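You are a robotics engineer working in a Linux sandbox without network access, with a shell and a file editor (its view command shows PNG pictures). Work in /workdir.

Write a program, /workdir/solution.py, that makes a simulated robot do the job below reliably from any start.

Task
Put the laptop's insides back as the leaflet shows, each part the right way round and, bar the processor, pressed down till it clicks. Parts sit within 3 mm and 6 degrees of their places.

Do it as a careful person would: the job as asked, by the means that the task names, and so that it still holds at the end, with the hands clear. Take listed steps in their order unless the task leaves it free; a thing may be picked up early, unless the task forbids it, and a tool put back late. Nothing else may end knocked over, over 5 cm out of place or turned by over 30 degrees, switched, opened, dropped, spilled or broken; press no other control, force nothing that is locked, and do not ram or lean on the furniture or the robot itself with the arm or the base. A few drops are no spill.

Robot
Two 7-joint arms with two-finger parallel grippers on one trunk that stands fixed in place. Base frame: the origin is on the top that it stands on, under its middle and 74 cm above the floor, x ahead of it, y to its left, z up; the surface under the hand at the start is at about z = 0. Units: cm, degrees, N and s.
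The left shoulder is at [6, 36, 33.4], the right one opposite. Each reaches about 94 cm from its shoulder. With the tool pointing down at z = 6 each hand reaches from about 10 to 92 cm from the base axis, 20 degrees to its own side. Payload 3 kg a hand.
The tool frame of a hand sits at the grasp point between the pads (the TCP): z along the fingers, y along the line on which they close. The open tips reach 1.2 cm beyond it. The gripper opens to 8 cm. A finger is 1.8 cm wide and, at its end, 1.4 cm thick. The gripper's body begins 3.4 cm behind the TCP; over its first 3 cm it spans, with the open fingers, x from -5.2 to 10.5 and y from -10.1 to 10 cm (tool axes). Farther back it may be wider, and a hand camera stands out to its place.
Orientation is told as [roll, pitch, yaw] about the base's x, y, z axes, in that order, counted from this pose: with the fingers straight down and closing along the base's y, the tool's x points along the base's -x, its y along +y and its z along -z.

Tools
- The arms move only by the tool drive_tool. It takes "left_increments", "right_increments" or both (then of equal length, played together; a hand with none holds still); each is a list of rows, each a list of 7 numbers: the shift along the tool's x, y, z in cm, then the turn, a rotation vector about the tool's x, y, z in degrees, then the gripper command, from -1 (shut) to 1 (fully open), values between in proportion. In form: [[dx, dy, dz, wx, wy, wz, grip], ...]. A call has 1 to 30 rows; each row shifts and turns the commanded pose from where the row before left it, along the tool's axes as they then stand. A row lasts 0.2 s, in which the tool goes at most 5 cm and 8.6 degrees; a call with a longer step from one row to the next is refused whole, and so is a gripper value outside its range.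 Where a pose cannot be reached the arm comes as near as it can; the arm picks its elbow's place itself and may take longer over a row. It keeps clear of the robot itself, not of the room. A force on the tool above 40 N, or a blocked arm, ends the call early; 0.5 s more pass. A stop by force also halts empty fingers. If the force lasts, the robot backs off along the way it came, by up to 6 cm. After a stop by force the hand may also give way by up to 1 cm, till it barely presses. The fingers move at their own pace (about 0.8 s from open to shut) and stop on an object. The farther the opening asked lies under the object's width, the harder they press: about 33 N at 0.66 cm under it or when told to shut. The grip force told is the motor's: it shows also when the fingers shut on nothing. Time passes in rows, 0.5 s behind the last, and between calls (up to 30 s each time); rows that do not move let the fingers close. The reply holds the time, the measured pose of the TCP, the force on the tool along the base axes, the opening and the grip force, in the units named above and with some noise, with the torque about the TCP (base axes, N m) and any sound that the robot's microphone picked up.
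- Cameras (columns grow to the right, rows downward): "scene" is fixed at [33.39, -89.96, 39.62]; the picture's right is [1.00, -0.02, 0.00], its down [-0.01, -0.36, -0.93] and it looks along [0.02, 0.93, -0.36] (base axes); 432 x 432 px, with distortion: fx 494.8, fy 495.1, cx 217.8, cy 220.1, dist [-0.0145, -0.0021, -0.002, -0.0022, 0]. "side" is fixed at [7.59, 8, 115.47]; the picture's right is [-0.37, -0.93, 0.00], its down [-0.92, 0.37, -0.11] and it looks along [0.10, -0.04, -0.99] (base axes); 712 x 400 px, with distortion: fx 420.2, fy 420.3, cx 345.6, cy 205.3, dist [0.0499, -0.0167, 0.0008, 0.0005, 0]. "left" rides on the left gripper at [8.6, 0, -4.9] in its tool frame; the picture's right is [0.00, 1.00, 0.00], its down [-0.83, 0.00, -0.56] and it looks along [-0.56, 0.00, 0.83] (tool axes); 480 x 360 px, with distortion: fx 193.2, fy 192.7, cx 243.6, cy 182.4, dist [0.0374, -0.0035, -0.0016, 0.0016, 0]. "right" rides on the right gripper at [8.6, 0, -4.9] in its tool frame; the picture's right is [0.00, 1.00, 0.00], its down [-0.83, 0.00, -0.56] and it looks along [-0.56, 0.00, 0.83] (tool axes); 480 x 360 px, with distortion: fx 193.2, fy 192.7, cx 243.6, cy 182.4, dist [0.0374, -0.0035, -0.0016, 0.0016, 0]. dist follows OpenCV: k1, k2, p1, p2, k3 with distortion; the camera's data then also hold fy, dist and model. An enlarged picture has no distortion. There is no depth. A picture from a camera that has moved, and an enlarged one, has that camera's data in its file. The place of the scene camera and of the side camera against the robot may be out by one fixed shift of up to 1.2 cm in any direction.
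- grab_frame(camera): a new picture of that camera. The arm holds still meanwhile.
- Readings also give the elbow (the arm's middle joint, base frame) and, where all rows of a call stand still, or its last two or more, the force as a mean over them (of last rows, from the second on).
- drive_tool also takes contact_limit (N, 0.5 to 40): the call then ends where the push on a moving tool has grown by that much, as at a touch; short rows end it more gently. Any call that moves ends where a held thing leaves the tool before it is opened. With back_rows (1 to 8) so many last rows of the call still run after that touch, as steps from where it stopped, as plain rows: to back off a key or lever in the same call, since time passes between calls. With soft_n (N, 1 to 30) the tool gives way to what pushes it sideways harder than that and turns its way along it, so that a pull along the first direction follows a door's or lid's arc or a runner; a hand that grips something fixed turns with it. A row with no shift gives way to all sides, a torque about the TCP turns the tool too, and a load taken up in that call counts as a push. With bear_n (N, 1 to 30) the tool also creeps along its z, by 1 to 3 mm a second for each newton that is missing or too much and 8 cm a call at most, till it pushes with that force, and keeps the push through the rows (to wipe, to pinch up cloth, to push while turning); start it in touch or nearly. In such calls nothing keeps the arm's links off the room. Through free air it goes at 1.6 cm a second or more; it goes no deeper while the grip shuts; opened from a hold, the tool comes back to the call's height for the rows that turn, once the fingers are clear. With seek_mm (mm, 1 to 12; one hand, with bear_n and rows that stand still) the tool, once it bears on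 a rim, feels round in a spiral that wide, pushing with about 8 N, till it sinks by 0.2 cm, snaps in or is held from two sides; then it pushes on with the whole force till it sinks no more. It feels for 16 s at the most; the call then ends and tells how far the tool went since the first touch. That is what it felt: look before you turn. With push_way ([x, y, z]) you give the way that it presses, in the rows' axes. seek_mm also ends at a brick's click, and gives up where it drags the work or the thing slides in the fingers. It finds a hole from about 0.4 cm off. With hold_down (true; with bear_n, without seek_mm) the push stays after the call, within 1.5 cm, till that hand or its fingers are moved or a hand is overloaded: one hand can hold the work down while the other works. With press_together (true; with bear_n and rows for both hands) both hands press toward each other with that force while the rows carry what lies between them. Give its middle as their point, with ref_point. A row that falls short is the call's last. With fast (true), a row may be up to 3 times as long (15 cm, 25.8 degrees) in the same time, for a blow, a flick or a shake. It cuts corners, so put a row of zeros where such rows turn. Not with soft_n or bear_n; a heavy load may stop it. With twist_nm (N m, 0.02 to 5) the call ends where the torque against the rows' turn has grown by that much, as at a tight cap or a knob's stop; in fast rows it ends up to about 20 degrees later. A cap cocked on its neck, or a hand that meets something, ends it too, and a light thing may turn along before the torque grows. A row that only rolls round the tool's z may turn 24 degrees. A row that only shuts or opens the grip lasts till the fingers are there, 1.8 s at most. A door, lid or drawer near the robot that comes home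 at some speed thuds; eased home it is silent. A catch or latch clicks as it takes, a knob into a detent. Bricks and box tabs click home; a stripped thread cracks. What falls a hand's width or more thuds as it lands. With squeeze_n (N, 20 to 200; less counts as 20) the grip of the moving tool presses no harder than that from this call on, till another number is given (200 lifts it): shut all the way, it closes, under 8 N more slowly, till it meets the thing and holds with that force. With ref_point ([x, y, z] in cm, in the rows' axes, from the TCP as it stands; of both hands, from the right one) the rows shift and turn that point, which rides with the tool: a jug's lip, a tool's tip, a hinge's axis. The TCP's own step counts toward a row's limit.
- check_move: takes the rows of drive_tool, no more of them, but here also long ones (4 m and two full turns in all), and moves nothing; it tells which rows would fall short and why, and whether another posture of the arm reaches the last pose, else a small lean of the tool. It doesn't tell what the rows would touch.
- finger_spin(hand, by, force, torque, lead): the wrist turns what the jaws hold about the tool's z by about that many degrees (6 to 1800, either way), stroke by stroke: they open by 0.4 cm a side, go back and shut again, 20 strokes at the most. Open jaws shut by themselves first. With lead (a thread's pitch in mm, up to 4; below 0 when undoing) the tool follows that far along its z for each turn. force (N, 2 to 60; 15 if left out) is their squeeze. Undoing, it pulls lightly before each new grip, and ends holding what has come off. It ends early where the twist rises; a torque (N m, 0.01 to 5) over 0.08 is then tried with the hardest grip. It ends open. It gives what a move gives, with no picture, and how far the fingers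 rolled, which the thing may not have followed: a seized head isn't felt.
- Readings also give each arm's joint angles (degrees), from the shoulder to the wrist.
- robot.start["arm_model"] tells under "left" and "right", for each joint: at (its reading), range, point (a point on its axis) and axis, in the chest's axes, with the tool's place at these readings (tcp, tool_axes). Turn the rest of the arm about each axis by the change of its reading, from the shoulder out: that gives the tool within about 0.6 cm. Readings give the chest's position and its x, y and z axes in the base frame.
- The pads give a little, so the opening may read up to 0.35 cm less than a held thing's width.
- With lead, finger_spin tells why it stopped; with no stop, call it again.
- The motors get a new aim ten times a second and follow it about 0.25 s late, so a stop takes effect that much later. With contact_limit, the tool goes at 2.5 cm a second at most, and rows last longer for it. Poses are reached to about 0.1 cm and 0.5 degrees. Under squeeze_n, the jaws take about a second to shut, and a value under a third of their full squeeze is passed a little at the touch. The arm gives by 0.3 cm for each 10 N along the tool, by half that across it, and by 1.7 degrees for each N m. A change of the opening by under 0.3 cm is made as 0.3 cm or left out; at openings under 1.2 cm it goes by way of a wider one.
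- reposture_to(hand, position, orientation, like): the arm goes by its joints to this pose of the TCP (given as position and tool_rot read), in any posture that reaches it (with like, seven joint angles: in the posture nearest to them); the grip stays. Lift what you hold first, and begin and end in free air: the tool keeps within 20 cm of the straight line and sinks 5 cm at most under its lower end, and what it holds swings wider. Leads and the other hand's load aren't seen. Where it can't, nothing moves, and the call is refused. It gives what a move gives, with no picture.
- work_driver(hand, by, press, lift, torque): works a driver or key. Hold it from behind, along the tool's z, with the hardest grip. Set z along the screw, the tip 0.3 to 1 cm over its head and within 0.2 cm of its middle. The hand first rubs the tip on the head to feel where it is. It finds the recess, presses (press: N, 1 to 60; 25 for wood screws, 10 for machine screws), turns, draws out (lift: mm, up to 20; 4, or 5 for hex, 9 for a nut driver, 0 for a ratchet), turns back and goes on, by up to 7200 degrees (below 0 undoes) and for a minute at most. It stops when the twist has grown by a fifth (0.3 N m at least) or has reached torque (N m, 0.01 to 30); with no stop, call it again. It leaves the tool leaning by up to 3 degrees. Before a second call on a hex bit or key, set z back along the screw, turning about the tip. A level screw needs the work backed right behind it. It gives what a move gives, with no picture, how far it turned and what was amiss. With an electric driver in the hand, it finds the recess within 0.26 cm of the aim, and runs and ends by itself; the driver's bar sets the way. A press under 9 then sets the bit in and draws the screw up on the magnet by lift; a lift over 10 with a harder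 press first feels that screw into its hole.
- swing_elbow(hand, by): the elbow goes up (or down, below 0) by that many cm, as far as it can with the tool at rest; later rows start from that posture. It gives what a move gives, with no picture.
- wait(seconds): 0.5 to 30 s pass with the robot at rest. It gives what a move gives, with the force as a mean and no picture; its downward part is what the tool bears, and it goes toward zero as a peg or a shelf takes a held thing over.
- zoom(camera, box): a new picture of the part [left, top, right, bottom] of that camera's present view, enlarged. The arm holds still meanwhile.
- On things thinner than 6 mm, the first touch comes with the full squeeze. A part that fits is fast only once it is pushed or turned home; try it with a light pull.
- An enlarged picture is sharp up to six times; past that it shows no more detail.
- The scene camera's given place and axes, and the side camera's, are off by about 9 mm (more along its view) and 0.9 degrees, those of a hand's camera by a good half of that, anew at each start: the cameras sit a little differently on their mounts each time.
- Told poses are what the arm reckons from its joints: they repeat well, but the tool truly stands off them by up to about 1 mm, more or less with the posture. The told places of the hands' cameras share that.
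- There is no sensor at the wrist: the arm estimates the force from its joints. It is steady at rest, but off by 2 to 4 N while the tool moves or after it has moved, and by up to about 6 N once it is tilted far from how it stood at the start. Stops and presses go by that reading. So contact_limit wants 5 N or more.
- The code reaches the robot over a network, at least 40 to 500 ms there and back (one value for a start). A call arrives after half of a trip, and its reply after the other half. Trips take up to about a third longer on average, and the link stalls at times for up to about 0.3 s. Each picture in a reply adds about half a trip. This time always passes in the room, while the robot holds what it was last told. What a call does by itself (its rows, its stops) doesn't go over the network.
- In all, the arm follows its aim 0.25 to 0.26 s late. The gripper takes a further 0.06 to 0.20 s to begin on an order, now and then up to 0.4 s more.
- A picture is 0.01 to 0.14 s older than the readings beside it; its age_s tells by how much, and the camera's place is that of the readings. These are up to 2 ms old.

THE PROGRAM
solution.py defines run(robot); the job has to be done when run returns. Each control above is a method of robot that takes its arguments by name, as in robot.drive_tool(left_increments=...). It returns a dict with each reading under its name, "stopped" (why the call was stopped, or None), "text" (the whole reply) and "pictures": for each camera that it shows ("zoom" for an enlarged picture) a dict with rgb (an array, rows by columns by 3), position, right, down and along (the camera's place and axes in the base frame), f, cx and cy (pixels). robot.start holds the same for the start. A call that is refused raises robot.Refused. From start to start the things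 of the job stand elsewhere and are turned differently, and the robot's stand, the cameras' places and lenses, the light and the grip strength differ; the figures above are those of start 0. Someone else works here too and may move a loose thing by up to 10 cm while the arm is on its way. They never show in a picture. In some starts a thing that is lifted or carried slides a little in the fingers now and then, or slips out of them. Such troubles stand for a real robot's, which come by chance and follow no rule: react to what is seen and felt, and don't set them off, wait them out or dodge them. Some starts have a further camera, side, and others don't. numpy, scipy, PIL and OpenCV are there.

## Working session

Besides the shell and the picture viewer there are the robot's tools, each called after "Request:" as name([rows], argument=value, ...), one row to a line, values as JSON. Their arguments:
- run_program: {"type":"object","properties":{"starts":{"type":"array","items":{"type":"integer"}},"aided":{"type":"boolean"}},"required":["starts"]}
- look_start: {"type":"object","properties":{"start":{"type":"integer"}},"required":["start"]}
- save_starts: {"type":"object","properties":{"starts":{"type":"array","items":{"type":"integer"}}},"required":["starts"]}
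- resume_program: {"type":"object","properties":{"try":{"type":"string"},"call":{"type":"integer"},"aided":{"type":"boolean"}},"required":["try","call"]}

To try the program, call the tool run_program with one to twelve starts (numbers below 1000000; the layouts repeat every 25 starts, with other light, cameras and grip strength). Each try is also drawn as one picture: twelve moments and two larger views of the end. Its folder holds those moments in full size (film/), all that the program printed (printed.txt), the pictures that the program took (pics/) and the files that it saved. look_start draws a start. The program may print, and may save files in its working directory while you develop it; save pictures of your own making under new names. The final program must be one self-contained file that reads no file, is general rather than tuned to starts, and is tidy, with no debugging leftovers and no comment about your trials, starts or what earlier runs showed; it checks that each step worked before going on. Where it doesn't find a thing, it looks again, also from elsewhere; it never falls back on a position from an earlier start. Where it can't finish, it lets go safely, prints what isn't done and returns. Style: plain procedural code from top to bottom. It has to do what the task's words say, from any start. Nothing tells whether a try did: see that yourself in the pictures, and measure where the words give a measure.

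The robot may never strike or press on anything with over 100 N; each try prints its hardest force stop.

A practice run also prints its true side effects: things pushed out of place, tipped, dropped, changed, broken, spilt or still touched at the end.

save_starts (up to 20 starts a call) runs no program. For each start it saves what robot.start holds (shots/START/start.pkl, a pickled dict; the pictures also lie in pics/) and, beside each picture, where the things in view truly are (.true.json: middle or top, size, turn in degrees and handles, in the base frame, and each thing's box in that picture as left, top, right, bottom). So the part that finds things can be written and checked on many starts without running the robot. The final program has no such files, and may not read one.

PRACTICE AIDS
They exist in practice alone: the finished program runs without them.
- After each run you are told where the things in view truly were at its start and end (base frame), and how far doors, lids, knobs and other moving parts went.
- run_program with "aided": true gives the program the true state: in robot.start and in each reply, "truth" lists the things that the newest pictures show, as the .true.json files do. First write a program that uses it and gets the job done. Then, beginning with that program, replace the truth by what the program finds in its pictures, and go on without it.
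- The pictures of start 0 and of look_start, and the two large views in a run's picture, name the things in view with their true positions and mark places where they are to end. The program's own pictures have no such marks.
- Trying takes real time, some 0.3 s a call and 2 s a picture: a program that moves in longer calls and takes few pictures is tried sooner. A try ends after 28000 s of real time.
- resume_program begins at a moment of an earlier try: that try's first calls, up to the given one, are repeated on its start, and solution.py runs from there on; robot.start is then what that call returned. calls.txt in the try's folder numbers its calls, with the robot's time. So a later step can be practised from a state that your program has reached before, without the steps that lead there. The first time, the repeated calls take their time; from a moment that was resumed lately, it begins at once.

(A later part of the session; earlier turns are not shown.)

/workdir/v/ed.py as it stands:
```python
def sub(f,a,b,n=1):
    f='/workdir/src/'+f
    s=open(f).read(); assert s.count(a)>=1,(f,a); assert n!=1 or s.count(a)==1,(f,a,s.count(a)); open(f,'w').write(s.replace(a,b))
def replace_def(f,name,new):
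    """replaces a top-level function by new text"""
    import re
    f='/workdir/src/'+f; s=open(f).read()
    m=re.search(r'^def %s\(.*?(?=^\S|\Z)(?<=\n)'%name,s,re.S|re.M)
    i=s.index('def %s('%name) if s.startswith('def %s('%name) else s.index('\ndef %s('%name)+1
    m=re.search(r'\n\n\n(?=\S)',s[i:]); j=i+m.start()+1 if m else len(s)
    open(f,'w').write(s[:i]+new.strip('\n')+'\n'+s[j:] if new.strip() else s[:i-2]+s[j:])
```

```bash
cd /workdir && cat src/k_job.py src/i_handle.py
```

```text
# ---------------------------------------------------------------- the job

def is_in_seat(part, height):
    """Whether the part is in its place, the right way round, and stands no more than that above it."""
    step = difference(part.pose, nearest_seat(ROBOT.busy, part))
    turned = 0 if part.name == "coin cell" else abs(step[5])
    lean = np.radians(tilt_of(part.pose)) * part.kind.size / 4
    return np.linalg.norm(step[:2]) < 0.24 and turned < 5 and step[2] + lean < height


def move(part, to_seat):
    """Brings the part to its seat, if that is asked for and can be done, or else to open ground. Tells whether it moved."""
    maps = height_maps(part)
    grips = ways_to_pick(part, maps)
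    for _ in range(8):
        plan = plan_to_seat(part, grips, maps) if to_seat else None
        if plan is None or plan.cost > 7:
            plan = cheapest([plan, plan_aside(part, grips, maps)])
        if plan is None:
            return False
        part.tried.append((plan.hand, part.pose @ tool_on(plan.grip, plan.depth)))
        try:
            go_above(part, plan)
        except Trouble:
            continue
        pick_up(part, plan)
        put_down(part, plan)
        return True
    return False


def loose_parts(without):
    return [part for part in ROOM.parts if not part.seated and part.pose is not None and part is not without]


def in_the_way(part):
    """The loose parts that lie on this part or on its seat."""
    seat = raised(nearest_seat(ROBOT.busy, part), -2)
    poses = [part.pose] + [shift(x, y) @ seat for x in (-0.6, 0.6) for y in (-0.6, 0.6)]
    return [other for other in loose_parts(part) if any(lies_over(other, part.kind.body, pose) for pose in poses)]


def set_aside(parts):
    """Takes the first of these parts that can be moved to open ground. Tells whether there was one."""
    return any(examine(other) and move(other, False) for other in parts)


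def neighbours(part):
    def distance(other):
        return np.linalg.norm(apply(other.pose, other.kind.points)[:, None] - apply(part.pose, part.kind.points), axis=2).min()

    return sorted((other for other in loose_parts(part) if distance(other) < 4), key=distance)


def work_on(part):
    """Takes one step toward having the part in place. Tells whether it is."""
    if part.name == "processor" and is_in_seat(part, 0.16):
        return True
    if part.name != "processor" and is_in_seat(part, 0.7 if part.name == "heat sink" else 0.45) and part.presses < 2:
        part.presses += 1
        part.pose = nearest_seat(ROBOT.busy, part)
        press_home(part)
        return part.clicked
    part.presses = 0
    if not (set_aside(in_the_way(part)) or move(part, True) or set_aside(neighbours(part)) or slide(part)):
        part.kind.refuted.append(middle_of(part))
        raise Trouble(f"there is no way to grip the {part.name}")
    return False


def make_fast():
    """When a part was heard to spring from its catch, presses all the seated parts down again."""
    if ROBOT.popped:
        for part in ROOM.parts:
            if part.seated and part.name != "processor":
                press_home(part)
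        ROBOT.popped = False


def install(part):
    reason = "it does not go home"
    for _ in range(20):
        locate(part)
        try:
            make_fast()
            if work_on(part):
                part.seated, part.pose = True, nearest_seat(ROBOT.busy, part)
                make_fast()
                return
        except Trouble as trouble:
            reason = trouble
            let_go(ROBOT.busy)
    raise Trouble(f"the {part.name} is not in place; the last hitch was that {reason}")


def inspect():
    """Looks over the filled case, and marks the parts that are not as they should be."""
    views = [view for x in (-9, 9) for view in views_of(apply(ROOM.frame, [x, 0, 2]), 22, 26, (-0.3, 0.3))]
    for part in ROOM.parts:
        if part.name != "processor":
            others = [(other.kind.body, other.pose) for other in ROOM.parts if other is not part and other.name != "main board"]
            seen = [Record(**{**vars(view), "hiding": view.hiding + others}) for view in views]
            part.doubt = doubt_about(part.pose, part.pose, np.array([0.15, 0.15, 0.15, 2, 2, 2]))
            part.pose = fit(part.kind.body, part.pose, seen, part.doubt, (0.4, 0.25, 0.15))
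            part.seated = evidence(part.kind.body, part.pose, seen) > 0.2 and is_in_seat(part, 0.3)


def run(robot):
    ROBOT.api, ROBOT.now = robot, robot.start
    ROOM.parts = [new_part(kind, seat) for kind in KINDS for seat in kind.seats]
    try:
        rough = find_case()
        furnish(rough)
        views = calibrate("right", rough)
        views += calibrate("left", ROOM.case["right"])
        furnish(nudged(ROOM.case["left"], difference(ROOM.case["right"], ROOM.case["left"]) / 2), find_leaflet())
        survey(0)
        free_processor(ROOM.parts[1], views)
        for _ in range(2):
            for part in ROOM.parts:
                if not part.seated:
                    install(part)
            inspect()
            if all(part.seated for part in ROOM.parts):
                break
    except Trouble as trouble:
        print("Stopped:", trouble)
    for hand in HANDS:
        try:
            let_go(hand)
            park(hand)
        except Trouble as trouble:
            print("Stopped:", trouble)
    missing = [part.name for part in ROOM.parts if not part.seated]
    print("Not done: " + ", ".join(missing) if missing else "All parts are in place.")
# ---------------------------------------------------------------- picking, placing and pressing

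TRIALS = 0.12 * np.array([(0, 0), (1, 0), (-1, 0), (0, 1), (0, -1), (1, -1), (-1, -1), (-1, 1), (1, 1)])  # to find a pin's hole


def close_in(hand, goal, way, distances):
    """Nears the goal from that way in stages, each of which makes up for the lag of the last."""
    for distance in distances:
        stage = shift(*way * distance) @ goal
        stopped = drive(hand, stage, pace=0.6, contact_limit=9)
        if stopped or not arrived(hand, stage):
            raise Trouble(f"the {hand} hand did not get to {goal[:3, 3].round()}: {stopped or 'it fell short'}")


def lift(hand, height, **options):
    return drive(hand, raised(tool_pose(hand), 1), raised(tool_pose(hand), height), pace=1.2, **options)


def bear_down(hand, force):
    rows = [[0, 0, 0, 0, 0, 0, ROBOT.opening[hand] / 4 - 1]] * 6
    call("drive_tool", **{hand + "_increments": rows}, bear_n=force, push_way=(-tool_pose(hand)[2, :3]).tolist(), soft_n=3)


def press_with(hand, push, stiffness=35, pause=0):
    """Moves the aim of the tool, which is held fast, so that it pushes more nearly with that force. Then rests for some rows."""
    step = (push + np.array(ROBOT.now[hand + "_force"])) / stiffness
    step *= min(1, 0.4 / (np.linalg.norm(step) + 1e-6))
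    rows = [[*map(float, share * step @ tool_pose(hand)[:3, :3]), 0, 0, 0, ROBOT.opening[hand] / 4 - 1] for share in [0.5] * 2 + [0] * pause]
    return call("drive_tool", **{hand + "_increments": rows})["stopped"]


def holds(hand, width):
    opening = ROBOT.now[hand + "_grip_width"]
    return -0.4 < opening - width < 0.5 and opening > ROBOT.opening[hand] + 0.12


def check_hold(hand, part, grip):
    """Measures how the part sits between the fingers, in which it may have slid down or swung."""
    tool, body = tool_pose(hand), part.kind.body
    guess = tool @ part.in_hand
    view = picture_of(hand, apply(guess, part.kind.middle), 1.3 * part.kind.size + 2.5)
    still = doubt_about(guess, tool @ shift(z=1), np.array([0.06, 0.05, 0.06, 0.7, 2, 0.7]))
    slid = doubt_about(guess, tool @ shift(z=1), np.array([0.15, 0.05, 0.15, 0.7, 10, 0.7])) + np.diag([0, 0, 0.2, 0, 0, 0])
    fits = []
    for doubt, reaches, cost in ((still, (0.3, 0.2, 0.12, 0.08), 0), (slid, (1.0, 0.6, 0.4, 0.25, 0.12, 0.08), 0.1)):
        pose = fit(body, guess, [view], doubt, reaches)
        fits.append(Record(pose=pose, cost=cost - edge_score(body, pose, [view])))
    best = cheapest(fits)
    if not holds(hand, grip.width) or best.cost > -0.18:
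        raise Trouble(f"the {part.name} is not in the fingers as it should be")
    part.in_hand = inverse(tool) @ best.pose


def draw_out(hand, load):
    """Pulls a gripped part, one end of which is caught under the case, away from the case."""
    place = apply(inverse(ROOM.frame) @ load.origin, load.part.kind.middle)
    way = ROOM.frame[:3, :3] @ unit((place - np.clip(place, [*-CASE_EDGE, 0], [*CASE_EDGE, 0])) * [1, 1, 0])
    start, pulls = tool_pose(hand)[:3, 3], 0
    for _ in range(300 * bool(way.any())):
        pulls = 0 if press_with(hand, 26 * way, 70, 8) else pulls + 1
        if pulls > 3 and np.linalg.norm(ROBOT.now[hand + "_force"]) < 12:
            break
    load.origin = shift(*(tool_pose(hand)[:3, 3] - start) * [1, 1, 0]) @ load.origin


def go_above(part, plan):
    use(plan.hand)
    ROBOT.opening[plan.hand] = plan.grip.width + plan.grip.spread
    travel(plan.hand, part.pose @ tool_on(plan.grip, plan.depth - 3.5), onward=[part.pose @ tool_on(plan.grip, plan.depth)])


def pick_up(part, plan):
    """Takes the part, starting from just above it."""
    hand, grip, body = plan.hand, plan.grip, part.kind.body
    view = picture_of(hand, middle_of(part), 1.3 * part.kind.size + 3)
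    pose = fit(body, part.pose, [view], [0.1, 0.1, 0.03, 0.3, 0.3, 1], (0.3, 0.15, 0.1))
    if edge_score(body, pose, [view]) < 0.3:
        part.kind.refuted.append(middle_of(part))
        raise Trouble(f"the {part.name} is no longer where it was")
    part.pose, way = pose, pose[:3, :3] @ grip.frame[:3, 2]
    goal = pose @ tool_on(grip, plan.depth)
    close_in(hand, goal, way, plan.depth + np.array([1.2, 0.4]))
    shallow = min(plan.depth, grip.height) < 0.4
    drive(hand, shift(*way * (-0.2 if shallow else 0)) @ goal, pace=0.12, contact_limit=5)
    if (tool_pose(hand) - goal)[:3, 3] @ way > max(0.15, plan.depth / 2):
        raise Trouble(f"the fingers met something on their way round the {part.name}")
    set_fingers(hand, grip.width - 0.38 if shallow else 0)
    if not holds(hand, grip.width):
        raise Trouble(f"the {part.name} was not gripped as planned")
    part.in_hand = inverse(tool_pose(hand)) @ pose
    part.in_hand[1, 3] = inverse(tool_on(grip, plan.depth))[1, 3]
    part.pose, part.clicked, ROBOT.held[hand] = None, False, Record(part=part, plan=plan, origin=pose)
    if lift(hand, 3.5, contact_limit=22) and holds(hand, grip.width):
        drive(hand, pose @ inverse(part.in_hand), pace=0.4)
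        draw_out(hand, ROBOT.held[hand])
        if lift(hand, 3.5, contact_limit=22):
            raise Trouble(f"the {part.name} did not come up")
    check_hold(hand, part, grip)


def seat_as_seen(hand, part, seat):
    """The seat's pose, measured afresh past the held part."""
    view = picture_of(hand, seat[:3, 3], part.kind.size + 9)
    view.hiding.append((part.kind.body, tool_pose(hand) @ part.in_hand))
    view.hiding += [(other.kind.body, other.pose) for other in ROOM.parts
                    if other.seated and other.kind.body is not BASES[part.kind.base]]
    base = base_pose(hand, part)
    doubt = doubt_about(base, seat, np.array([0.1, 0.1, 0.04, 0.1, 0.1, 0.3]))
    return fit(BASES[part.kind.base], base, [view], doubt, (0.3, 0.15, 0.1)) @ inverse(base) @ seat


def release(hand, back=0.0):
    """Opens the fingers a little, draws them back that far along their length and lifts them off."""
    part = ROBOT.held[hand].part
    part.pose, ROBOT.held[hand] = tool_pose(hand) @ part.in_hand, None
    part.doubt = doubt_about(part.pose, shift(*middle_of(part)), np.array([0.15, 0.15, 0.25, 5, 5, 3]))
    set_fingers(hand, ROBOT.now[hand + "_grip_width"] + 0.7)
    if back:
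        drive(hand, tool_pose(hand) @ shift(z=-back), pace=0.4, contact_limit=9)
    lift(hand, 4)


def put_down(part, plan):
    hand, pose = plan.hand, plan.goal
    travel(hand, raised(pose @ inverse(part.in_hand), 3.2), onward=[pose @ inverse(part.in_hand)])
    check_hold(hand, part, plan.grip)
    if plan.to_seat:
        pose = seat_as_seen(hand, part, pose)
    goal = pose @ inverse(part.in_hand)
    entry = 0.25 - room_below(height_maps().roomy, pose, part.kind.points)
    clicks = ROBOT.clicks
    for dx, dy in TRIALS:
        close_in(hand, shift(dx, dy) @ goal, UP, max(entry, plan.drop + 0.25) + np.array([0.2, 0] if dx or dy else [1.0, 0.45, 0]))
        drive(hand, shift(dx, dy, plan.drop - 0.05) @ goal, pace=0.1, contact_limit=5)
        if not plan.to_seat or difference(tool_pose(hand), goal)[2] < plan.drop + 0.52:
            break
    release(hand, 0 if tilt_of(pose) < 5 else 2.5)
    part.pose, part.clicked = raised(pose, 0.15 * plan.to_seat), ROBOT.clicks > clicks


def let_go(hand):
    """Puts what the hand still holds back where it came from, or else down where it is."""
    load = ROBOT.held[hand]
    if load and ROBOT.now[hand + "_grip_width"] > max(0.5, ROBOT.opening[hand] + 0.12):
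        try:
            goal = load.origin @ inverse(load.part.in_hand)
            if gap(tool_pose(hand), goal)[0] > 2:
                travel(hand, raised(goal, 3))
                drive(hand, raised(goal, 1), pace=0.6, contact_limit=7)
        except Trouble:
            pass
        drive(hand, raised(tool_pose(hand), 1 - tool_pose(hand)[2, 3]), pace=0.3, contact_limit=5)
    if load:
        release(hand)
        load.part.pose = raised(load.part.pose, min(0, LEVEL - middle_of(load.part)[2] + 0.5))
    elif tool_pose(hand)[2, 3] < 6:
        if ROBOT.now[hand + "_grip_width"] > ROBOT.opening[hand] + 0.5:
            set_fingers(hand, ROBOT.now[hand + "_grip_width"] + 0.5)
        lift(hand, 4)


def way_to_press(part):
    """The hand and the pose in which its shut fingertips rest on the middle of the part."""
    maps, body = height_maps(part), part.kind.body
    x, y = body.solids[1][0].mean(0)[:2] if part.name == "main board" else (0, 0)
    spots = [(x + dx, y + dy, 5) for dx in (-0.4, 0.4, 0) for dy in (-0.6, 0.6, 0)]
    top = part.pose @ shift(x, y, 5 - cast(body, np.array(spots), -UP)[0].min())
    choices = []
    for hand in HANDS:
        for yaw in range(0, 360, 90):
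            for pitch in (0, 12, -12, 24):
                tool = top @ turn(z=yaw) @ on_tip_edge(pitch)
                cost = strain_at(hand, tool) + abs(pitch) / 20 + 12 * max(0, 0.2 - room_for_tips(tool, maps)) + 0.7 * (hand != ROBOT.busy)
                choices.append(Record(hand=hand, tool=tool, cost=cost + gap(tool, tool_pose(hand))[1] / 300 + worn(part, hand, tool)))
    return cheapest(choices)


def touch(hand, tool, onward=()):
    """Sets the shut fingertips down at the tool pose."""
    use(hand)
    ROBOT.opening[hand] = 0
    travel(hand, raised(tool, 2.5), onward=[tool, *onward])
    close_in(hand, tool, UP, [0.8])
    drive(hand, raised(tool, -0.4), pace=0.15, contact_limit=5)


def press_home(part):
    """Presses the part down till it clicks."""
    plan, clicks = way_to_press(part), ROBOT.clicks
    part.tried.append((plan.hand, plan.tool))
    touch(plan.hand, plan.tool)
    for force in (12, 20, 30):
        if ROBOT.clicks == clicks:
            bear_down(plan.hand, force)
    lift(plan.hand, 4)
    part.clicked |= ROBOT.clicks > clicks


def slide(part):
    """Slides the part under the fingertips to where it can be gripped. Tells whether there was a way."""
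    plan = plan_to_slide(part, height_maps(part))
    if plan:
        part.tried.append((plan.hand, plan.tool))
        touch(plan.hand, plan.tool, [plan.step @ plan.tool])
        tool = tool_pose(plan.hand)
        drive(plan.hand, plan.step @ tool, pace=0.4, bear_n=6, push_way=(-tool[2, :3]).tolist())
        lift(plan.hand, 4)
        part.pose = plan.step @ part.pose
    return plan is not None
```

```bash
cd /workdir && cat src/h_grasp.py src/g_parts.py
```

```text
# ---------------------------------------------------------------- choosing a grip

OFFSETS = (0, 0.5, -0.5, 1.2, -1.2, 2.4, -2.4, 4, -4)
PITCHES = (0, 12, -12, 24, -24, 35, 45)


def both_fingers(*openings):
    return np.concatenate([finger_points(opening) for opening in openings])


def grips_on(part):
    """All ways to grip the part as it lies. A grip's frame stands on top of the handle, with y across it."""
    body = part.kind.body
    upright = np.abs(part.pose[2, :3]).argmax()
    up = np.eye(3)[upright] * np.sign(part.pose[2, upright])
    for rank, handle in enumerate(part.kind.handles):
        corners = body.solids[handle][0]
        middle, size = (corners.max(0) + corners.min(0)) / 2, np.ptp(corners, axis=0)
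        for across in np.r_[np.eye(3), -np.eye(3)]:
            width, length = size @ np.abs(across), size @ np.abs(np.cross(across, up))
            if across @ up != 0 or width > 7.2:
                continue
            frame = shift(*(middle + up * size[upright] / 2))
            frame[:3, :3] = np.c_[np.cross(across, up), across, up]
            if part.name == "coin cell":
                frames, stiff = [(turn(z=yaw) @ frame, 0) for yaw in (0, 30, 60)], 4
            else:
                frames = [(frame @ shift(x=offset), abs(offset) / length ** 0.5) for offset in OFFSETS if abs(offset) < length / 2 - 0.15]
                stiff = 25 if size[upright] > 0.4 else 12
            for frame, cost in frames:
                for pitch in PITCHES:
                    yield Record(frame=frame, width=width, height=size[upright], pitch=pitch, cost=0.5 * rank + cost + abs(pitch) / stiff)


def tool_on(grip, depth):
    """The tool's pose in the part's frame when the fingers reach that deep below the top of the handle."""
    tips = shift(-np.clip(grip.pitch / 50, -0.6, 0.6), 0, 0.75 * abs(np.sin(np.radians(grip.pitch))) - depth)
    return grip.frame @ tips @ turn(y=grip.pitch) @ DOWN @ shift(z=-TIP)


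def depth_on_part(part, grip):
    """How deep the fingers can go before they meet the rest of the part."""
    points = apply(tool_on(grip, -3), both_fingers(grip.width + 0.2, grip.width + 0.9))
    points = points[np.argsort(points @ grip.frame[:3, 2])[:len(points) // 3]]
    return min(cast(part.kind.body, points, -grip.frame[:3, 2])[0].min() - 3.17, grip.height + 0.15, 1.1)


def depth_in_room(grip, pose, depth, heights, maps, spread):
    """How deep, up to depth, the fingers can go when the part is at the pose and they open by the spread."""
    fingers = both_fingers(grip.width + 0.1, grip.width + spread)
    for _ in range(4):
        tool = pose @ tool_on(grip, depth)
        room = min(room_below(heights, tool, fingers), room_below(maps.wide, tool, PALM_POINTS) - 0.3)
        if room > 0.02:
            return depth
        depth += room - 0.04
        if depth < -1:
            break
    return -1.0


def strain_at(hand, tool):
    stances = [posture(hand, pose) for pose in (tool, raised(tool, 5))]
    crossing = max(0, -SIDE[hand] * tool[1, 3] - 8) / 12
    return max(stance.strain for stance in stances) + crossing if all(stances) else np.inf


def ways_to_pick(part, maps):
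    """The grips that have room for the fingers, with their depth and the fingers' spread."""
    found = []
    for grip in grips_on(part):
        limit = depth_on_part(part, grip)
        good = min(grip.height - 0.06, 0.5)
        choices = []
        for heights, spread, cost in ((maps.roomy, 0.9, 0.0), (maps.sharp, 0.7, 0.6), (maps.sharp, 0.4, 1.2)):
            depth = depth_in_room(grip, part.pose, limit, heights, maps, spread)
            way_in = [part.pose @ tool_on(grip, depth - lift) for lift in (0.5, 1, 2, 3)]
            if depth > 0.55 * good and all(room_below(heights, tool, both_fingers(grip.width + spread)) > 0 for tool in way_in):
                choices.append((cost + 5 * max(0, 1 - depth / good), depth, spread))
                if depth >= good:
                    break
        if choices:
            cost, grip.depth, grip.spread = min(choices)
            grip.cost, grip.least = grip.cost + cost, min(good, 0.36)
            found.append(grip)
    return found


def worn(part, hand, tool):
    """What it costs that this hand has gone for the part in much the same pose before."""
    gaps = [np.array(gap(tool, pose)) for other, pose in part.tried if other == hand]
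    more_often = max(0, 2 * len(gaps) - len(part.tried))
    return 0.3 * more_often + sum(np.all(found < (3, 15)) + 2.5 * np.all(found < (1.5, 7)) for found in gaps)


def handy_grips(hand, part, grips, count):
    """The grips that suit this hand best."""
    found = []
    for grip in grips:
        tool = part.pose @ tool_on(grip, grip.depth)
        cost = grip.cost + strain_at(hand, tool) + worn(part, hand, tool) + 0.5 * (hand != ROBOT.busy)
        found += [Record(**{**vars(grip), "hand": hand, "cost": cost})] if np.isfinite(cost) else []
    return sorted(found, key=lambda grip: grip.cost)[:count]


def way_to_put(grip, goal, maps, to_seat, highest=0.5):
    """The plan to bring a part to the goal by this grip, or None. Where the hand has no room, it is let down a little."""
    strain = strain_at(grip.hand, goal @ tool_on(grip, grip.depth))
    if strain > 3.5:
        return None
    fingers = both_fingers(grip.width + 0.1, grip.width + 0.5)
    room = room_below(maps.sharp, goal @ tool_on(grip, grip.depth), fingers) - 0.04
    depth = min(grip.depth, max(grip.depth + room, grip.least))
    tool = goal @ tool_on(grip, depth)
    drop = max(0, 0.02 - room_below(maps.sharp, tool, fingers), 0.3 - room_below(maps.wide, tool, PALM_POINTS))
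    cramped = room_below(maps.roomy, raised(tool, drop), fingers) < -0.05
    cost = grip.cost + strain + 4 * drop + 0.8 * (drop > 0) + 0.4 * cramped
    return Record(hand=grip.hand, grip=grip, depth=depth, drop=drop, goal=goal, to_seat=to_seat, cost=cost) if drop < highest else None


def cheapest(plans):
    return min(filter(None, plans), key=lambda plan: plan.cost, default=None)


def plan_to_seat(part, grips, maps):
    """The best plan that brings the part straight to its seat, or None."""
    if tilt_of(part.pose) > 45:
        return None
    return cheapest(way_to_put(grip, seat, maps, True) for hand in HANDS
                    for grip in handy_grips(hand, part, grips, 30) for seat in seat_poses(hand, part))


def open_ground(part, rest, hand, maps):
    """Poses on open ground that is well within this hand's reach, the best for each turn."""
    x, y = np.mgrid[14:53:2.0, -40:41:2.0]
    spots = np.c_[x.ravel(), y.ravel() + ROOM.frame[1, 3], np.zeros(x.size)]
    remote = np.abs(np.linalg.norm((spots - shoulder(hand))[:, :2], axis=1) - 45) / 10
    remote += np.maximum(0, 22 - spots[:, 0]) / 5 + np.maximum(0, spots[:, 0] - 46) / 5 + np.maximum(0, -SIDE[hand] * spots[:, 1]) / 10
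    poses = []
    for yaw in range(0, 360, 45):
        pose = turn(z=yaw) @ rest @ shift(*-part.kind.middle)
        points = apply(pose, part.kind.points)
        ground = height_at(maps.wide, spots[:, None] + points).max(1)
        around = np.max([height_at(maps.wide, spots[:, None] + points + (dx, dy, 0)).max(1)
                         for dx in (-1.5, 1.5) for dy in (-1.5, 1.5)], axis=0)
        cost = np.where(ground < 0.25, remote + 1.5 * np.minimum(around - ground, 2), np.inf)
        poses += [shift(*spots[index, :2], ground[index]) @ pose for index in np.argsort(cost)[:2] if np.isfinite(cost[index])]
    return poses


def lean_needed(grip, rest, steepest):
    """By how much the part has to lean, about the line of the grip, for the hand to set it down in the rest pose."""
    x, y, z = (rest @ tool_on(grip, grip.depth))[2, :3]
    pitch = (np.degrees(np.arctan2(x, -z)) + 120) % 360 - 120
    return np.clip(pitch, -24, steepest) - pitch if abs(y) < 0.1 else np.inf


def way_to_rest(part, grip, lean, spot, maps, highest):
    """The plan that lets the part go at the spot, leaning by that much about the line of the grip; or None."""
    goal = spot @ shift(*part.kind.middle) @ turn(*lean * tool_on(grip, 0)[:3, 1]) @ shift(*-part.kind.middle)
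    goal = raised(goal, apply(spot, part.kind.middle)[2] - apply(goal, part.kind.body.corners)[:, 2].min())
    return way_to_put(Record(**{**vars(grip), "cost": grip.cost + abs(lean) / 15}), goal, maps, False, highest)


def plans_to_rest(part, grips, maps, rest, steepest=45, most=43, highest=0.5):
    """For each spot on open ground, the best plan that lets the part go there, leaning from the rest pose by the most at most."""
    plans = []
    for hand in HANDS:
        handy = handy_grips(hand, part, [grip for grip in grips if abs(lean_needed(grip, rest, steepest)) < most], 8)
        plans += [cheapest(way_to_rest(part, grip, lean_needed(grip, rest, steepest), spot, maps, highest) for grip in handy)
                  for spot in open_ground(part, rest, hand, maps)]
    return sorted(filter(None, plans), key=lambda plan: plan.cost)


def plan_to_tip(part, grips, maps):
    """The best plan that leaves the part on open ground the right way up, or a step nearer to that; or None."""
    sides = [rest for rest in part.kind.rests if tilt_of(rest) > 45]
    if tilt_of(part.pose) < 135:
        return cheapest(plans_to_rest(part, grips, maps, np.eye(4)))
    if sides:
        return cheapest(plan for rest in sides for plan in plans_to_rest(part, grips, maps, rest))
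    return cheapest(plans_to_rest(part, grips, maps, np.eye(4), 78, 80, 4.0))


def plan_aside(part, grips, maps):
    """The best plan that takes the part to open ground, or None. One that is hard to tip where it lies goes where that is easier."""
    direct = plan_to_tip(part, grips, maps)
    if tilt_of(part.pose) < 45 or (direct and direct.cost < 5):
        return direct
    plans = plans_to_rest(part, grips, maps, max(ON_SIDE + UPSIDE_DOWN, key=lambda rest: rest[2, :3] @ part.pose[2, :3]))[:14]
    for plan in plans:
        moved = Record(**{**vars(part), "pose": plan.goal})
        then = plan_to_tip(moved, ways_to_pick(moved, maps), maps)
        plan.cost += then.cost + 1 if then else 30
    return cheapest([direct, *plans])


def on_tip_edge(pitch):
    """The tool's pose when the lowest edge of its fingertips is at the origin."""
    return turn(y=pitch) @ DOWN @ shift(0.75 * np.sign(pitch), 0, -TIP)


def room_for_tips(tool, maps):
    return min(room_below(maps.sharp, tool, finger_points(0)), room_below(maps.wide, tool, PALM_POINTS))


def ways_to_touch(part, maps):
    """Poses in which the shut fingertips rest on top of the part, the handiest first."""
    corners = apply(part.pose, part.kind.body.solids[part.kind.handles[0]][0])
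    middle = np.r_[corners.mean(0)[:2], corners[:, 2].max()]
    reaches = (corners[::len(corners) // 4] - middle) * [1, 1, 0]
    spots = [middle] + [middle + max(0.55, 1 - 0.8 / np.linalg.norm(reach)) * reach for reach in reaches]
    choices = []
    for spot in spots:
        for yaw in range(0, 360, 20):
            for pitch in (8, 20, -20, -27, 33, 46, 55):
                tool = shift(*spot) @ turn(z=yaw) @ on_tip_edge(pitch)
                cost = abs(pitch) / 40 + np.linalg.norm(spot - middle) / 3
                if room_for_tips(tool, maps) > 0.1:
                    choices += [Record(hand=hand, tool=tool, cost=cost + strain_at(hand, tool) + worn(part, hand, tool))
                                for hand in HANDS]
    return sorted((choice for choice in choices if np.isfinite(choice.cost)), key=lambda choice: choice.cost)


def plan_to_slide(part, maps):
    """The best plan that slides the part under the fingertips to where it can be gripped, or None."""
    touches = ways_to_touch(part, maps)[:12]
    least = min(0, room_below(maps.plain, part.pose, part.kind.points)) - 0.08
    for distance in (5, 9, 3, 14, 22):
        plans = []
        for angle in range(0, 360, 30):
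            path = [shift(*apply(turn(z=angle), [length, 0, 0])) for length in range(1, distance + 1)]
            if any(room_below(maps.plain, step @ part.pose, part.kind.points) < least for step in path):
                continue
            touch = next((touch for touch in touches if all(
                room_for_tips(step @ touch.tool, maps) > 0.1 and posture(touch.hand, step @ touch.tool) for step in path[::-2])), None)
            moved = Record(**{**vars(part), "pose": path[-2] @ part.pose})
            then = touch and plan_aside(moved, ways_to_pick(moved, maps), maps)
            if then:
                plans.append(Record(hand=touch.hand, tool=touch.tool, step=path[-1], cost=touch.cost + then.cost))
        if plans:
            return cheapest(plans)
    return None
# ---------------------------------------------------------------- the parts, in the order of the leaflet

UPRIGHT, UPSIDE_DOWN = [np.eye(4)], [turn(x=180)]
LEANING = [turn(x, y) for x, y in ((26, 0), (-26, 0), (0, 26), (0, -26))]
ON_SIDE = [turn(x, y) for x, y in ((90, 0), (-90, 0), (0, 90), (0, -90))]


def kind_of_part(name, solids, period, handles, rests, base, *seats):
    """Period is the turn after which it looks the same; handles are the solids to grip it by; rests are odd ways to lie."""
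    body = shape(solids)
    extent, middle = body.high - body.low, (body.low + body.high) / 2
    turns = [turn(*vector) for vector in Rotation.create_group("O").as_rotvec(degrees=True)]
    twins = [shift(*middle) @ pose @ shift(*-middle) for pose in turns if np.all(np.abs(np.abs(apply(pose, extent)) - extent) < 0.45)]
    return Record(name=name, body=body, period=period, handles=handles, rests=rests, base=base, twins=twins,
                  seats=[shift(*seat) for seat in seats], points=skin(solids, 1.0), size=float(extent.max()), middle=middle,
                  plain=solids[0][1] == CHROME, refuted=[], leads=[])


KINDS = [kind_of_part("main board", BOARD, 360, [1], [], "case", (1.47, 4.75, 1.5)),
         kind_of_part("processor", PROCESSOR, 360, [0], LEANING, "board", (-4.84, 1.63, 0.52)),
         kind_of_part("cooling fan", FAN, 360, [0], LEANING, "case", (-12.2, 2.0, 1.28)),
         kind_of_part("heat sink", SINK, 360, [1, 5], LEANING[:2] + ON_SIDE[:2], "board", (-4.84, 1.63, 0.91)),
         kind_of_part("coin cell", COIN, 30, [0], LEANING[:1], "board", (-1.26, -3.57, 0.52)),
         kind_of_part("radio card", RADIO, 360, [0], LEANING, "board", (-6.03, -3.48, 0.52)),
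         kind_of_part("memory stick", MEMORY, 360, [0], LEANING[:2], "board", (4.57, 2.93, 0.52), (4.57, -2.67, 0.52)),
         kind_of_part("lid hinge", HINGE, 180, [1, 0], LEANING[::2] + [turn(x=105)], "case", (-12.6, 9.38, 1.28), (13.15, 9.38, 1.28)),
         kind_of_part("port board", PORTS, 360, [0, 1, 2], LEANING, "case", (13.95, 0.8, 1.28)),
         kind_of_part("power jack", JACK, 360, [0], LEANING + ON_SIDE, "case", (14.55, 5.58, 1.28)),
         kind_of_part("speaker", SPEAKER, 180, [0], LEANING[::2] + ON_SIDE[2:3], "case", (-14.29, -6.78, 1.28), (14.26, -6.78, 1.28)),
         kind_of_part("flat battery", BATTERY, 360, [0], [], "case", (4.48, -6.29, 1.28)),
         kind_of_part("hard drive", DRIVE, 360, [0], LEANING[:2], "case", (-8.12, -6.29, 1.28))]
BASES = {"case": shape(CASE), "board": KINDS[0].body}


def new_part(kind, seat):
    return Record(kind=kind, name=kind.name, seat=seat, pose=None, doubt=None, in_hand=None, seated=False, clicked=False, presses=0, tried=[])


def middle_of(part):
    return apply(part.pose, part.kind.middle)


def about_middle(kind, pose, rotation):
    middle = shift(*apply(pose, kind.middle))
    return middle @ rotation @ inverse(middle) @ pose


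def base_pose(hand, part):
    """The pose of the case or the board that takes the part, as this hand knows it."""
    return ROOM.case[hand] if part.kind.base == "case" else ROOM.case[hand] @ KINDS[0].seats[0]


def seat_poses(hand, part):
    return [base_pose(hand, part) @ part.seat @ turn(z=yaw) for yaw in range(0, 360, part.kind.period)]


def nearest_seat(hand, part):
    return min(seat_poses(hand, part), key=lambda seat: gap(seat, part.pose)[1])


def doubt_about(pose, frame, sizes):
    """Covariance of a pose that may have shifted along and turned about the frame's axes by those sizes."""
    axes = frame[:3, :3]
    lever = np.radians(np.cross(axes.T, pose[:3, 3] - frame[:3, 3])).T
    slopes = np.block([[axes, lever], [np.zeros((3, 3)), axes]]) * sizes
    return slopes @ slopes.T


def lies_over(other, body, pose):
    """Whether some of the other part is right above the body."""
    points = apply(inverse(pose) @ raised(other.pose, -0.15), other.kind.points)
    return bool(np.isfinite(cast(body, points, -pose[2, :3])[0]).any())
```

```bash
cd /workdir && python3 - <<'P'
import sys
sys.path.insert(0,'v')
from ed import *
sub('k_job.py','''    reason = "it does not go home"
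    for _ in range(20):''','''    reason = "it does not go home"
    for _ in range(30):''')
P
cat src/x_log.py src/x_skip.py; v/build log skip; python3 -m pyflakes solution.py 2>&1 | head; rm -rf old/src_1235; cp -r src old/src_1235
```

```text
import pickle, time as _time, traceback, builtins
_log=open('log.txt','w')
def log(*a): _log.write(' '.join(map(str,a))+'\n'); _log.flush()
def print(*a): log(*a); builtins.print(*a)
np.set_printoptions(precision=2,suppress=True,linewidth=170)
def pack(v): return dict(rgb=np.uint8(v.rgb),told=v.told,hand=v.hand,f=v.f,centre=v.centre,tool=v.hiding[0][1],w=v.w,mount=MOUNT[v.hand].copy(),wb=WHITE_BALANCE[v.hand].copy())
LIMIT=[6500]; NCALL=[0]; KEPT=[]; LAST=[]; TRUTH={}
def at(): return '[%d %.0fs]'%(NCALL[0],ROBOT.now['time_s'])
def pp(p): return None if p is None else '%s yaw %.0f tilt %.0f'%(p[:3,3],heading_of(p@DOWN)[0],tilt_of(p))
def wrap(name):
    def deco(g):
        f=globals()[name]
        globals()[name]=lambda *a,**k: g(f,*a,**k)
    return deco
@wrap('call')
def _(f,control,**a):
    if ROBOT.now['time_s']>LIMIT[0]: raise RuntimeError('dev time limit')
    r=f(control,**a); NCALL[0]+=1
    for l in r['text'].splitlines():
        if l.startswith('heard'): log('     HEARD',at(),control,l)
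    if control=='check_move' and 'every row is in reach' not in r['text']: log('     check',r['text'].split('(')[-1][:110])
    if r.get('stopped') and 'force on the tool changed' not in r['stopped']: log('     STOPPED',at(),control,r['stopped'][:150])
    return r
@wrap('picture_of')
def _(f,h,*a):
    v=f(h,*a); v.w=ROBOT.now[h+'_grip_width']; LAST.append(v); del LAST[:-30]; return v
def keep(tag,name,pose,views):
    KEPT.append((tag,name,NCALL[0],pose,[pack(v) for v in views]))
    with open('kept.pkl','ab') as fh: pickle.dump(KEPT.pop(),fh)
_init=Trouble.__init__
def _ti(self,*a): _init(self,*a); log('   TROUBLE',at(),str(a[0])[:200])
Trouble.__init__=_ti
@wrap('stretch')
def _(f,h,m): log('     stretch',at(),h,ROBOT.now[h+'_joint angles']); f(h,m)
@wrap('calibrate')
def _(f,h,r): v=f(h,r); log('calib',at(),h,pp(ROOM.case[h]),WHITE_BALANCE[h]); keep('case',h,ROOM.case[h],v); return v
@wrap('recognise')
def _(f,parts,views,together=False):
    t=_time.process_time(); f(parts,views,together)
    if not together: keep('survey','',None,views)
    log('   recognise',at(),len(views),'views cpu %.0f'%(_time.process_time()-t),*['\n      %s %s'%(p.name,pp(None if p.pose is None else p.pose@shift(*p.kind.middle))) for p in parts] if not together else [pp(parts[0].pose)])
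@wrap('examine')
def _(f,p):
    q=p.pose; r=f(p); keep('examine',p.name,p.pose if r else q,LAST[-2:])
    log('  examine',at(),p.name,ROBOT.busy,r,r and pp(p.pose@shift(*p.kind.middle)),r and 'ev %.2f'%credit(p.kind,p.pose,LAST[-2:]), difference(p.pose,nearest_seat(ROBOT.busy,p)) if r and gap(p.pose,nearest_seat(ROBOT.busy,p))[0]<2 else ''); return r
@wrap('install')
def _(f,p): log(p.name.upper(),at()); LIMIT[0]=min(8000,ROBOT.now['time_s']+1000); f(p)
@wrap('go_above')
def _(f,p,pl):
    g=pl.grip; log('  plan',at(),p.name,pl.hand,'SEAT' if pl.to_seat else 'ASIDE '+pp(pl.goal),'w %.2f'%g.width,g.frame[:3,3],'pitch',g.pitch,'depth %.2f drop %.2f spread %.1f cost %.1f'%(pl.depth,pl.drop,g.spread,pl.cost)); f(p,pl)
@wrap('check_hold')
def _(f,h,p,g):
    a=p.in_hand
    try: f(h,p,g)
    finally:
        keep('hold',p.name,tool_pose(h)@p.in_hand,LAST[-1:])
        log('   hold',at(),'w %.2f'%ROBOT.now[h+'_grip_width'],p.in_hand[:3,3]-a[:3,3],rotation_of(p.in_hand@inverse(a)),'%.2f'%edge_score(p.kind.body,tool_pose(h)@p.in_hand,LAST[-1:]))
SEAT=[None]
@wrap('seat_as_seen')
def _(f,h,p,s): r=f(h,p,s); SEAT[0]=r; keep('seat',p.name,r@inverse(s)@base_pose(h,p),LAST[-1:]); log('   seat',difference(r,s)); return r
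@wrap('release')
def _(f,h,*a):
    L=ROBOT.held[h]; g=SEAT[0] if L.plan.to_seat and SEAT[0] is not None else L.plan.goal
    log('   release',at(),difference(tool_pose(h)@L.part.in_hand,g),ROBOT.now[h+'_force']); f(h,*a)
@wrap('bear_down')
def _(f,h,n): a=tool_pose(h); f(h,n); log('   bear',at(),n,difference(tool_pose(h),a)[:3],ROBOT.now[h+'_force'])
@wrap('inspect')
def _(f):
    f(); keep('inspect','',None,LAST[-4:])
    for p in ROOM.parts: log('inspect',p.name,p.seated,difference(p.pose,nearest_seat(ROBOT.busy,p)))
@wrap('run')
def _(f,robot):
    try: f(robot)
    except Exception: log(traceback.format_exc()); builtins.print('CRASH')
    log('end',at(),'cpu %.0f'%_time.process_time())
@wrap('touch')
def _(f,h,t,*a): log('   touch',at(),h,pp(t@DOWN)); f(h,t,*a); log('   touched',at(),difference(tool_pose(h),t)[:3],ROBOT.now[h+'_force'])
@wrap('plan_to_slide')
def _(f,p,m): r=f(p,m); log('  slideplan',at(),p.name,r and (r.hand,r.step[:3,3])); return r
def cc(p): return None if p is None else '%s yaw %.0f'%(apply(inverse(ROOM.frame),p[:3,3])[:2],heading_of(p@DOWN)[0]%180)
@wrap('sunken_pose')
def _(f,v,m,r,c):
    p=f(v,m,r,c); log('  sunken',at(),len(v),cc(p))
    if c<0.1: keep('sunken','processor',p,v)
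    return p
@wrap('stroke')
def _(f,pl):
    y,l=heading_of(pl.tool); log('  stroke',at(),pl.hand,'step',(pl.step@ROOM.frame[:3,:3])[:2],'tip',apply(inverse(ROOM.frame),pl.tool[:3,3]+TIP*pl.tool[:3,2]),'yaw %.0f pitch %.0f cost %.1f'%(y,l[1],pl.cost))
    PUSH.clear(); r=f(pl); log('     '+' '.join(PUSH[::max(1,len(PUSH)//8)])); log('   stroked',at(),(r@ROOM.frame[:3,:3])[:2]); return r
PUSH=[]
@wrap('press_with')
def _(f,h,p,*a):
    r=f(h,p,*a); PUSH.append('%s%s'%(apply(inverse(ROOM.frame),tool_pose(h)[:3,3]),(ROBOT.now[h+'_force']@ROOM.frame[:3,:3]).round().astype(int))); return r
@wrap('find_leaflet')
def _(f):
    p=f(); keep('leaflet','',p,LAST[-2:]); log('leaflet',at(),cc(p),p is not None and edge_score(shape(LEAFLET),p,LAST[-2:],0.15)); return p
@wrap('draw_out')
def _(f,h,l): a=tool_pose(h); f(h,l); log('   draw_out',at(),difference(tool_pose(h),a),ROBOT.now[h+'_force'])
@wrap('close_in')
def _(f,h,g,w,d):
    f(h,g,w,d)
    if len(d)==2 and abs(d[0]-d[1]-0.2)<1e-6: log('     hop',at(),difference(tool_pose(h),g)[:3])
TRACK=[]
@wrap('watch_sunken')
def _(f,p):
    r=f(p); TRACK.append(p.pose[:2,3].copy())
    if len(TRACK)>11 and np.linalg.norm(TRACK[-1]-TRACK[-11])<0.3: raise RuntimeError('dev: no progress')
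    return r
@wrap('is_found_caught')
def _(f,p,v):
    r=f(p,v)
    if r and not SKIP[0]:
        SKIP[0]=True; q=apply(inverse(ROOM.frame),p.pose[:3,3])
        if under_case(p.pose).min()>0 and np.hypot(q[0]+5.5,q[1]-5.1)>1:
            log('SKIPPING PROCESSOR'); p.seated=True; p.pose=shift(z=-20)@p.pose; return False
    return r
SKIP=[False]
python3.13: No module named pyflakes
```

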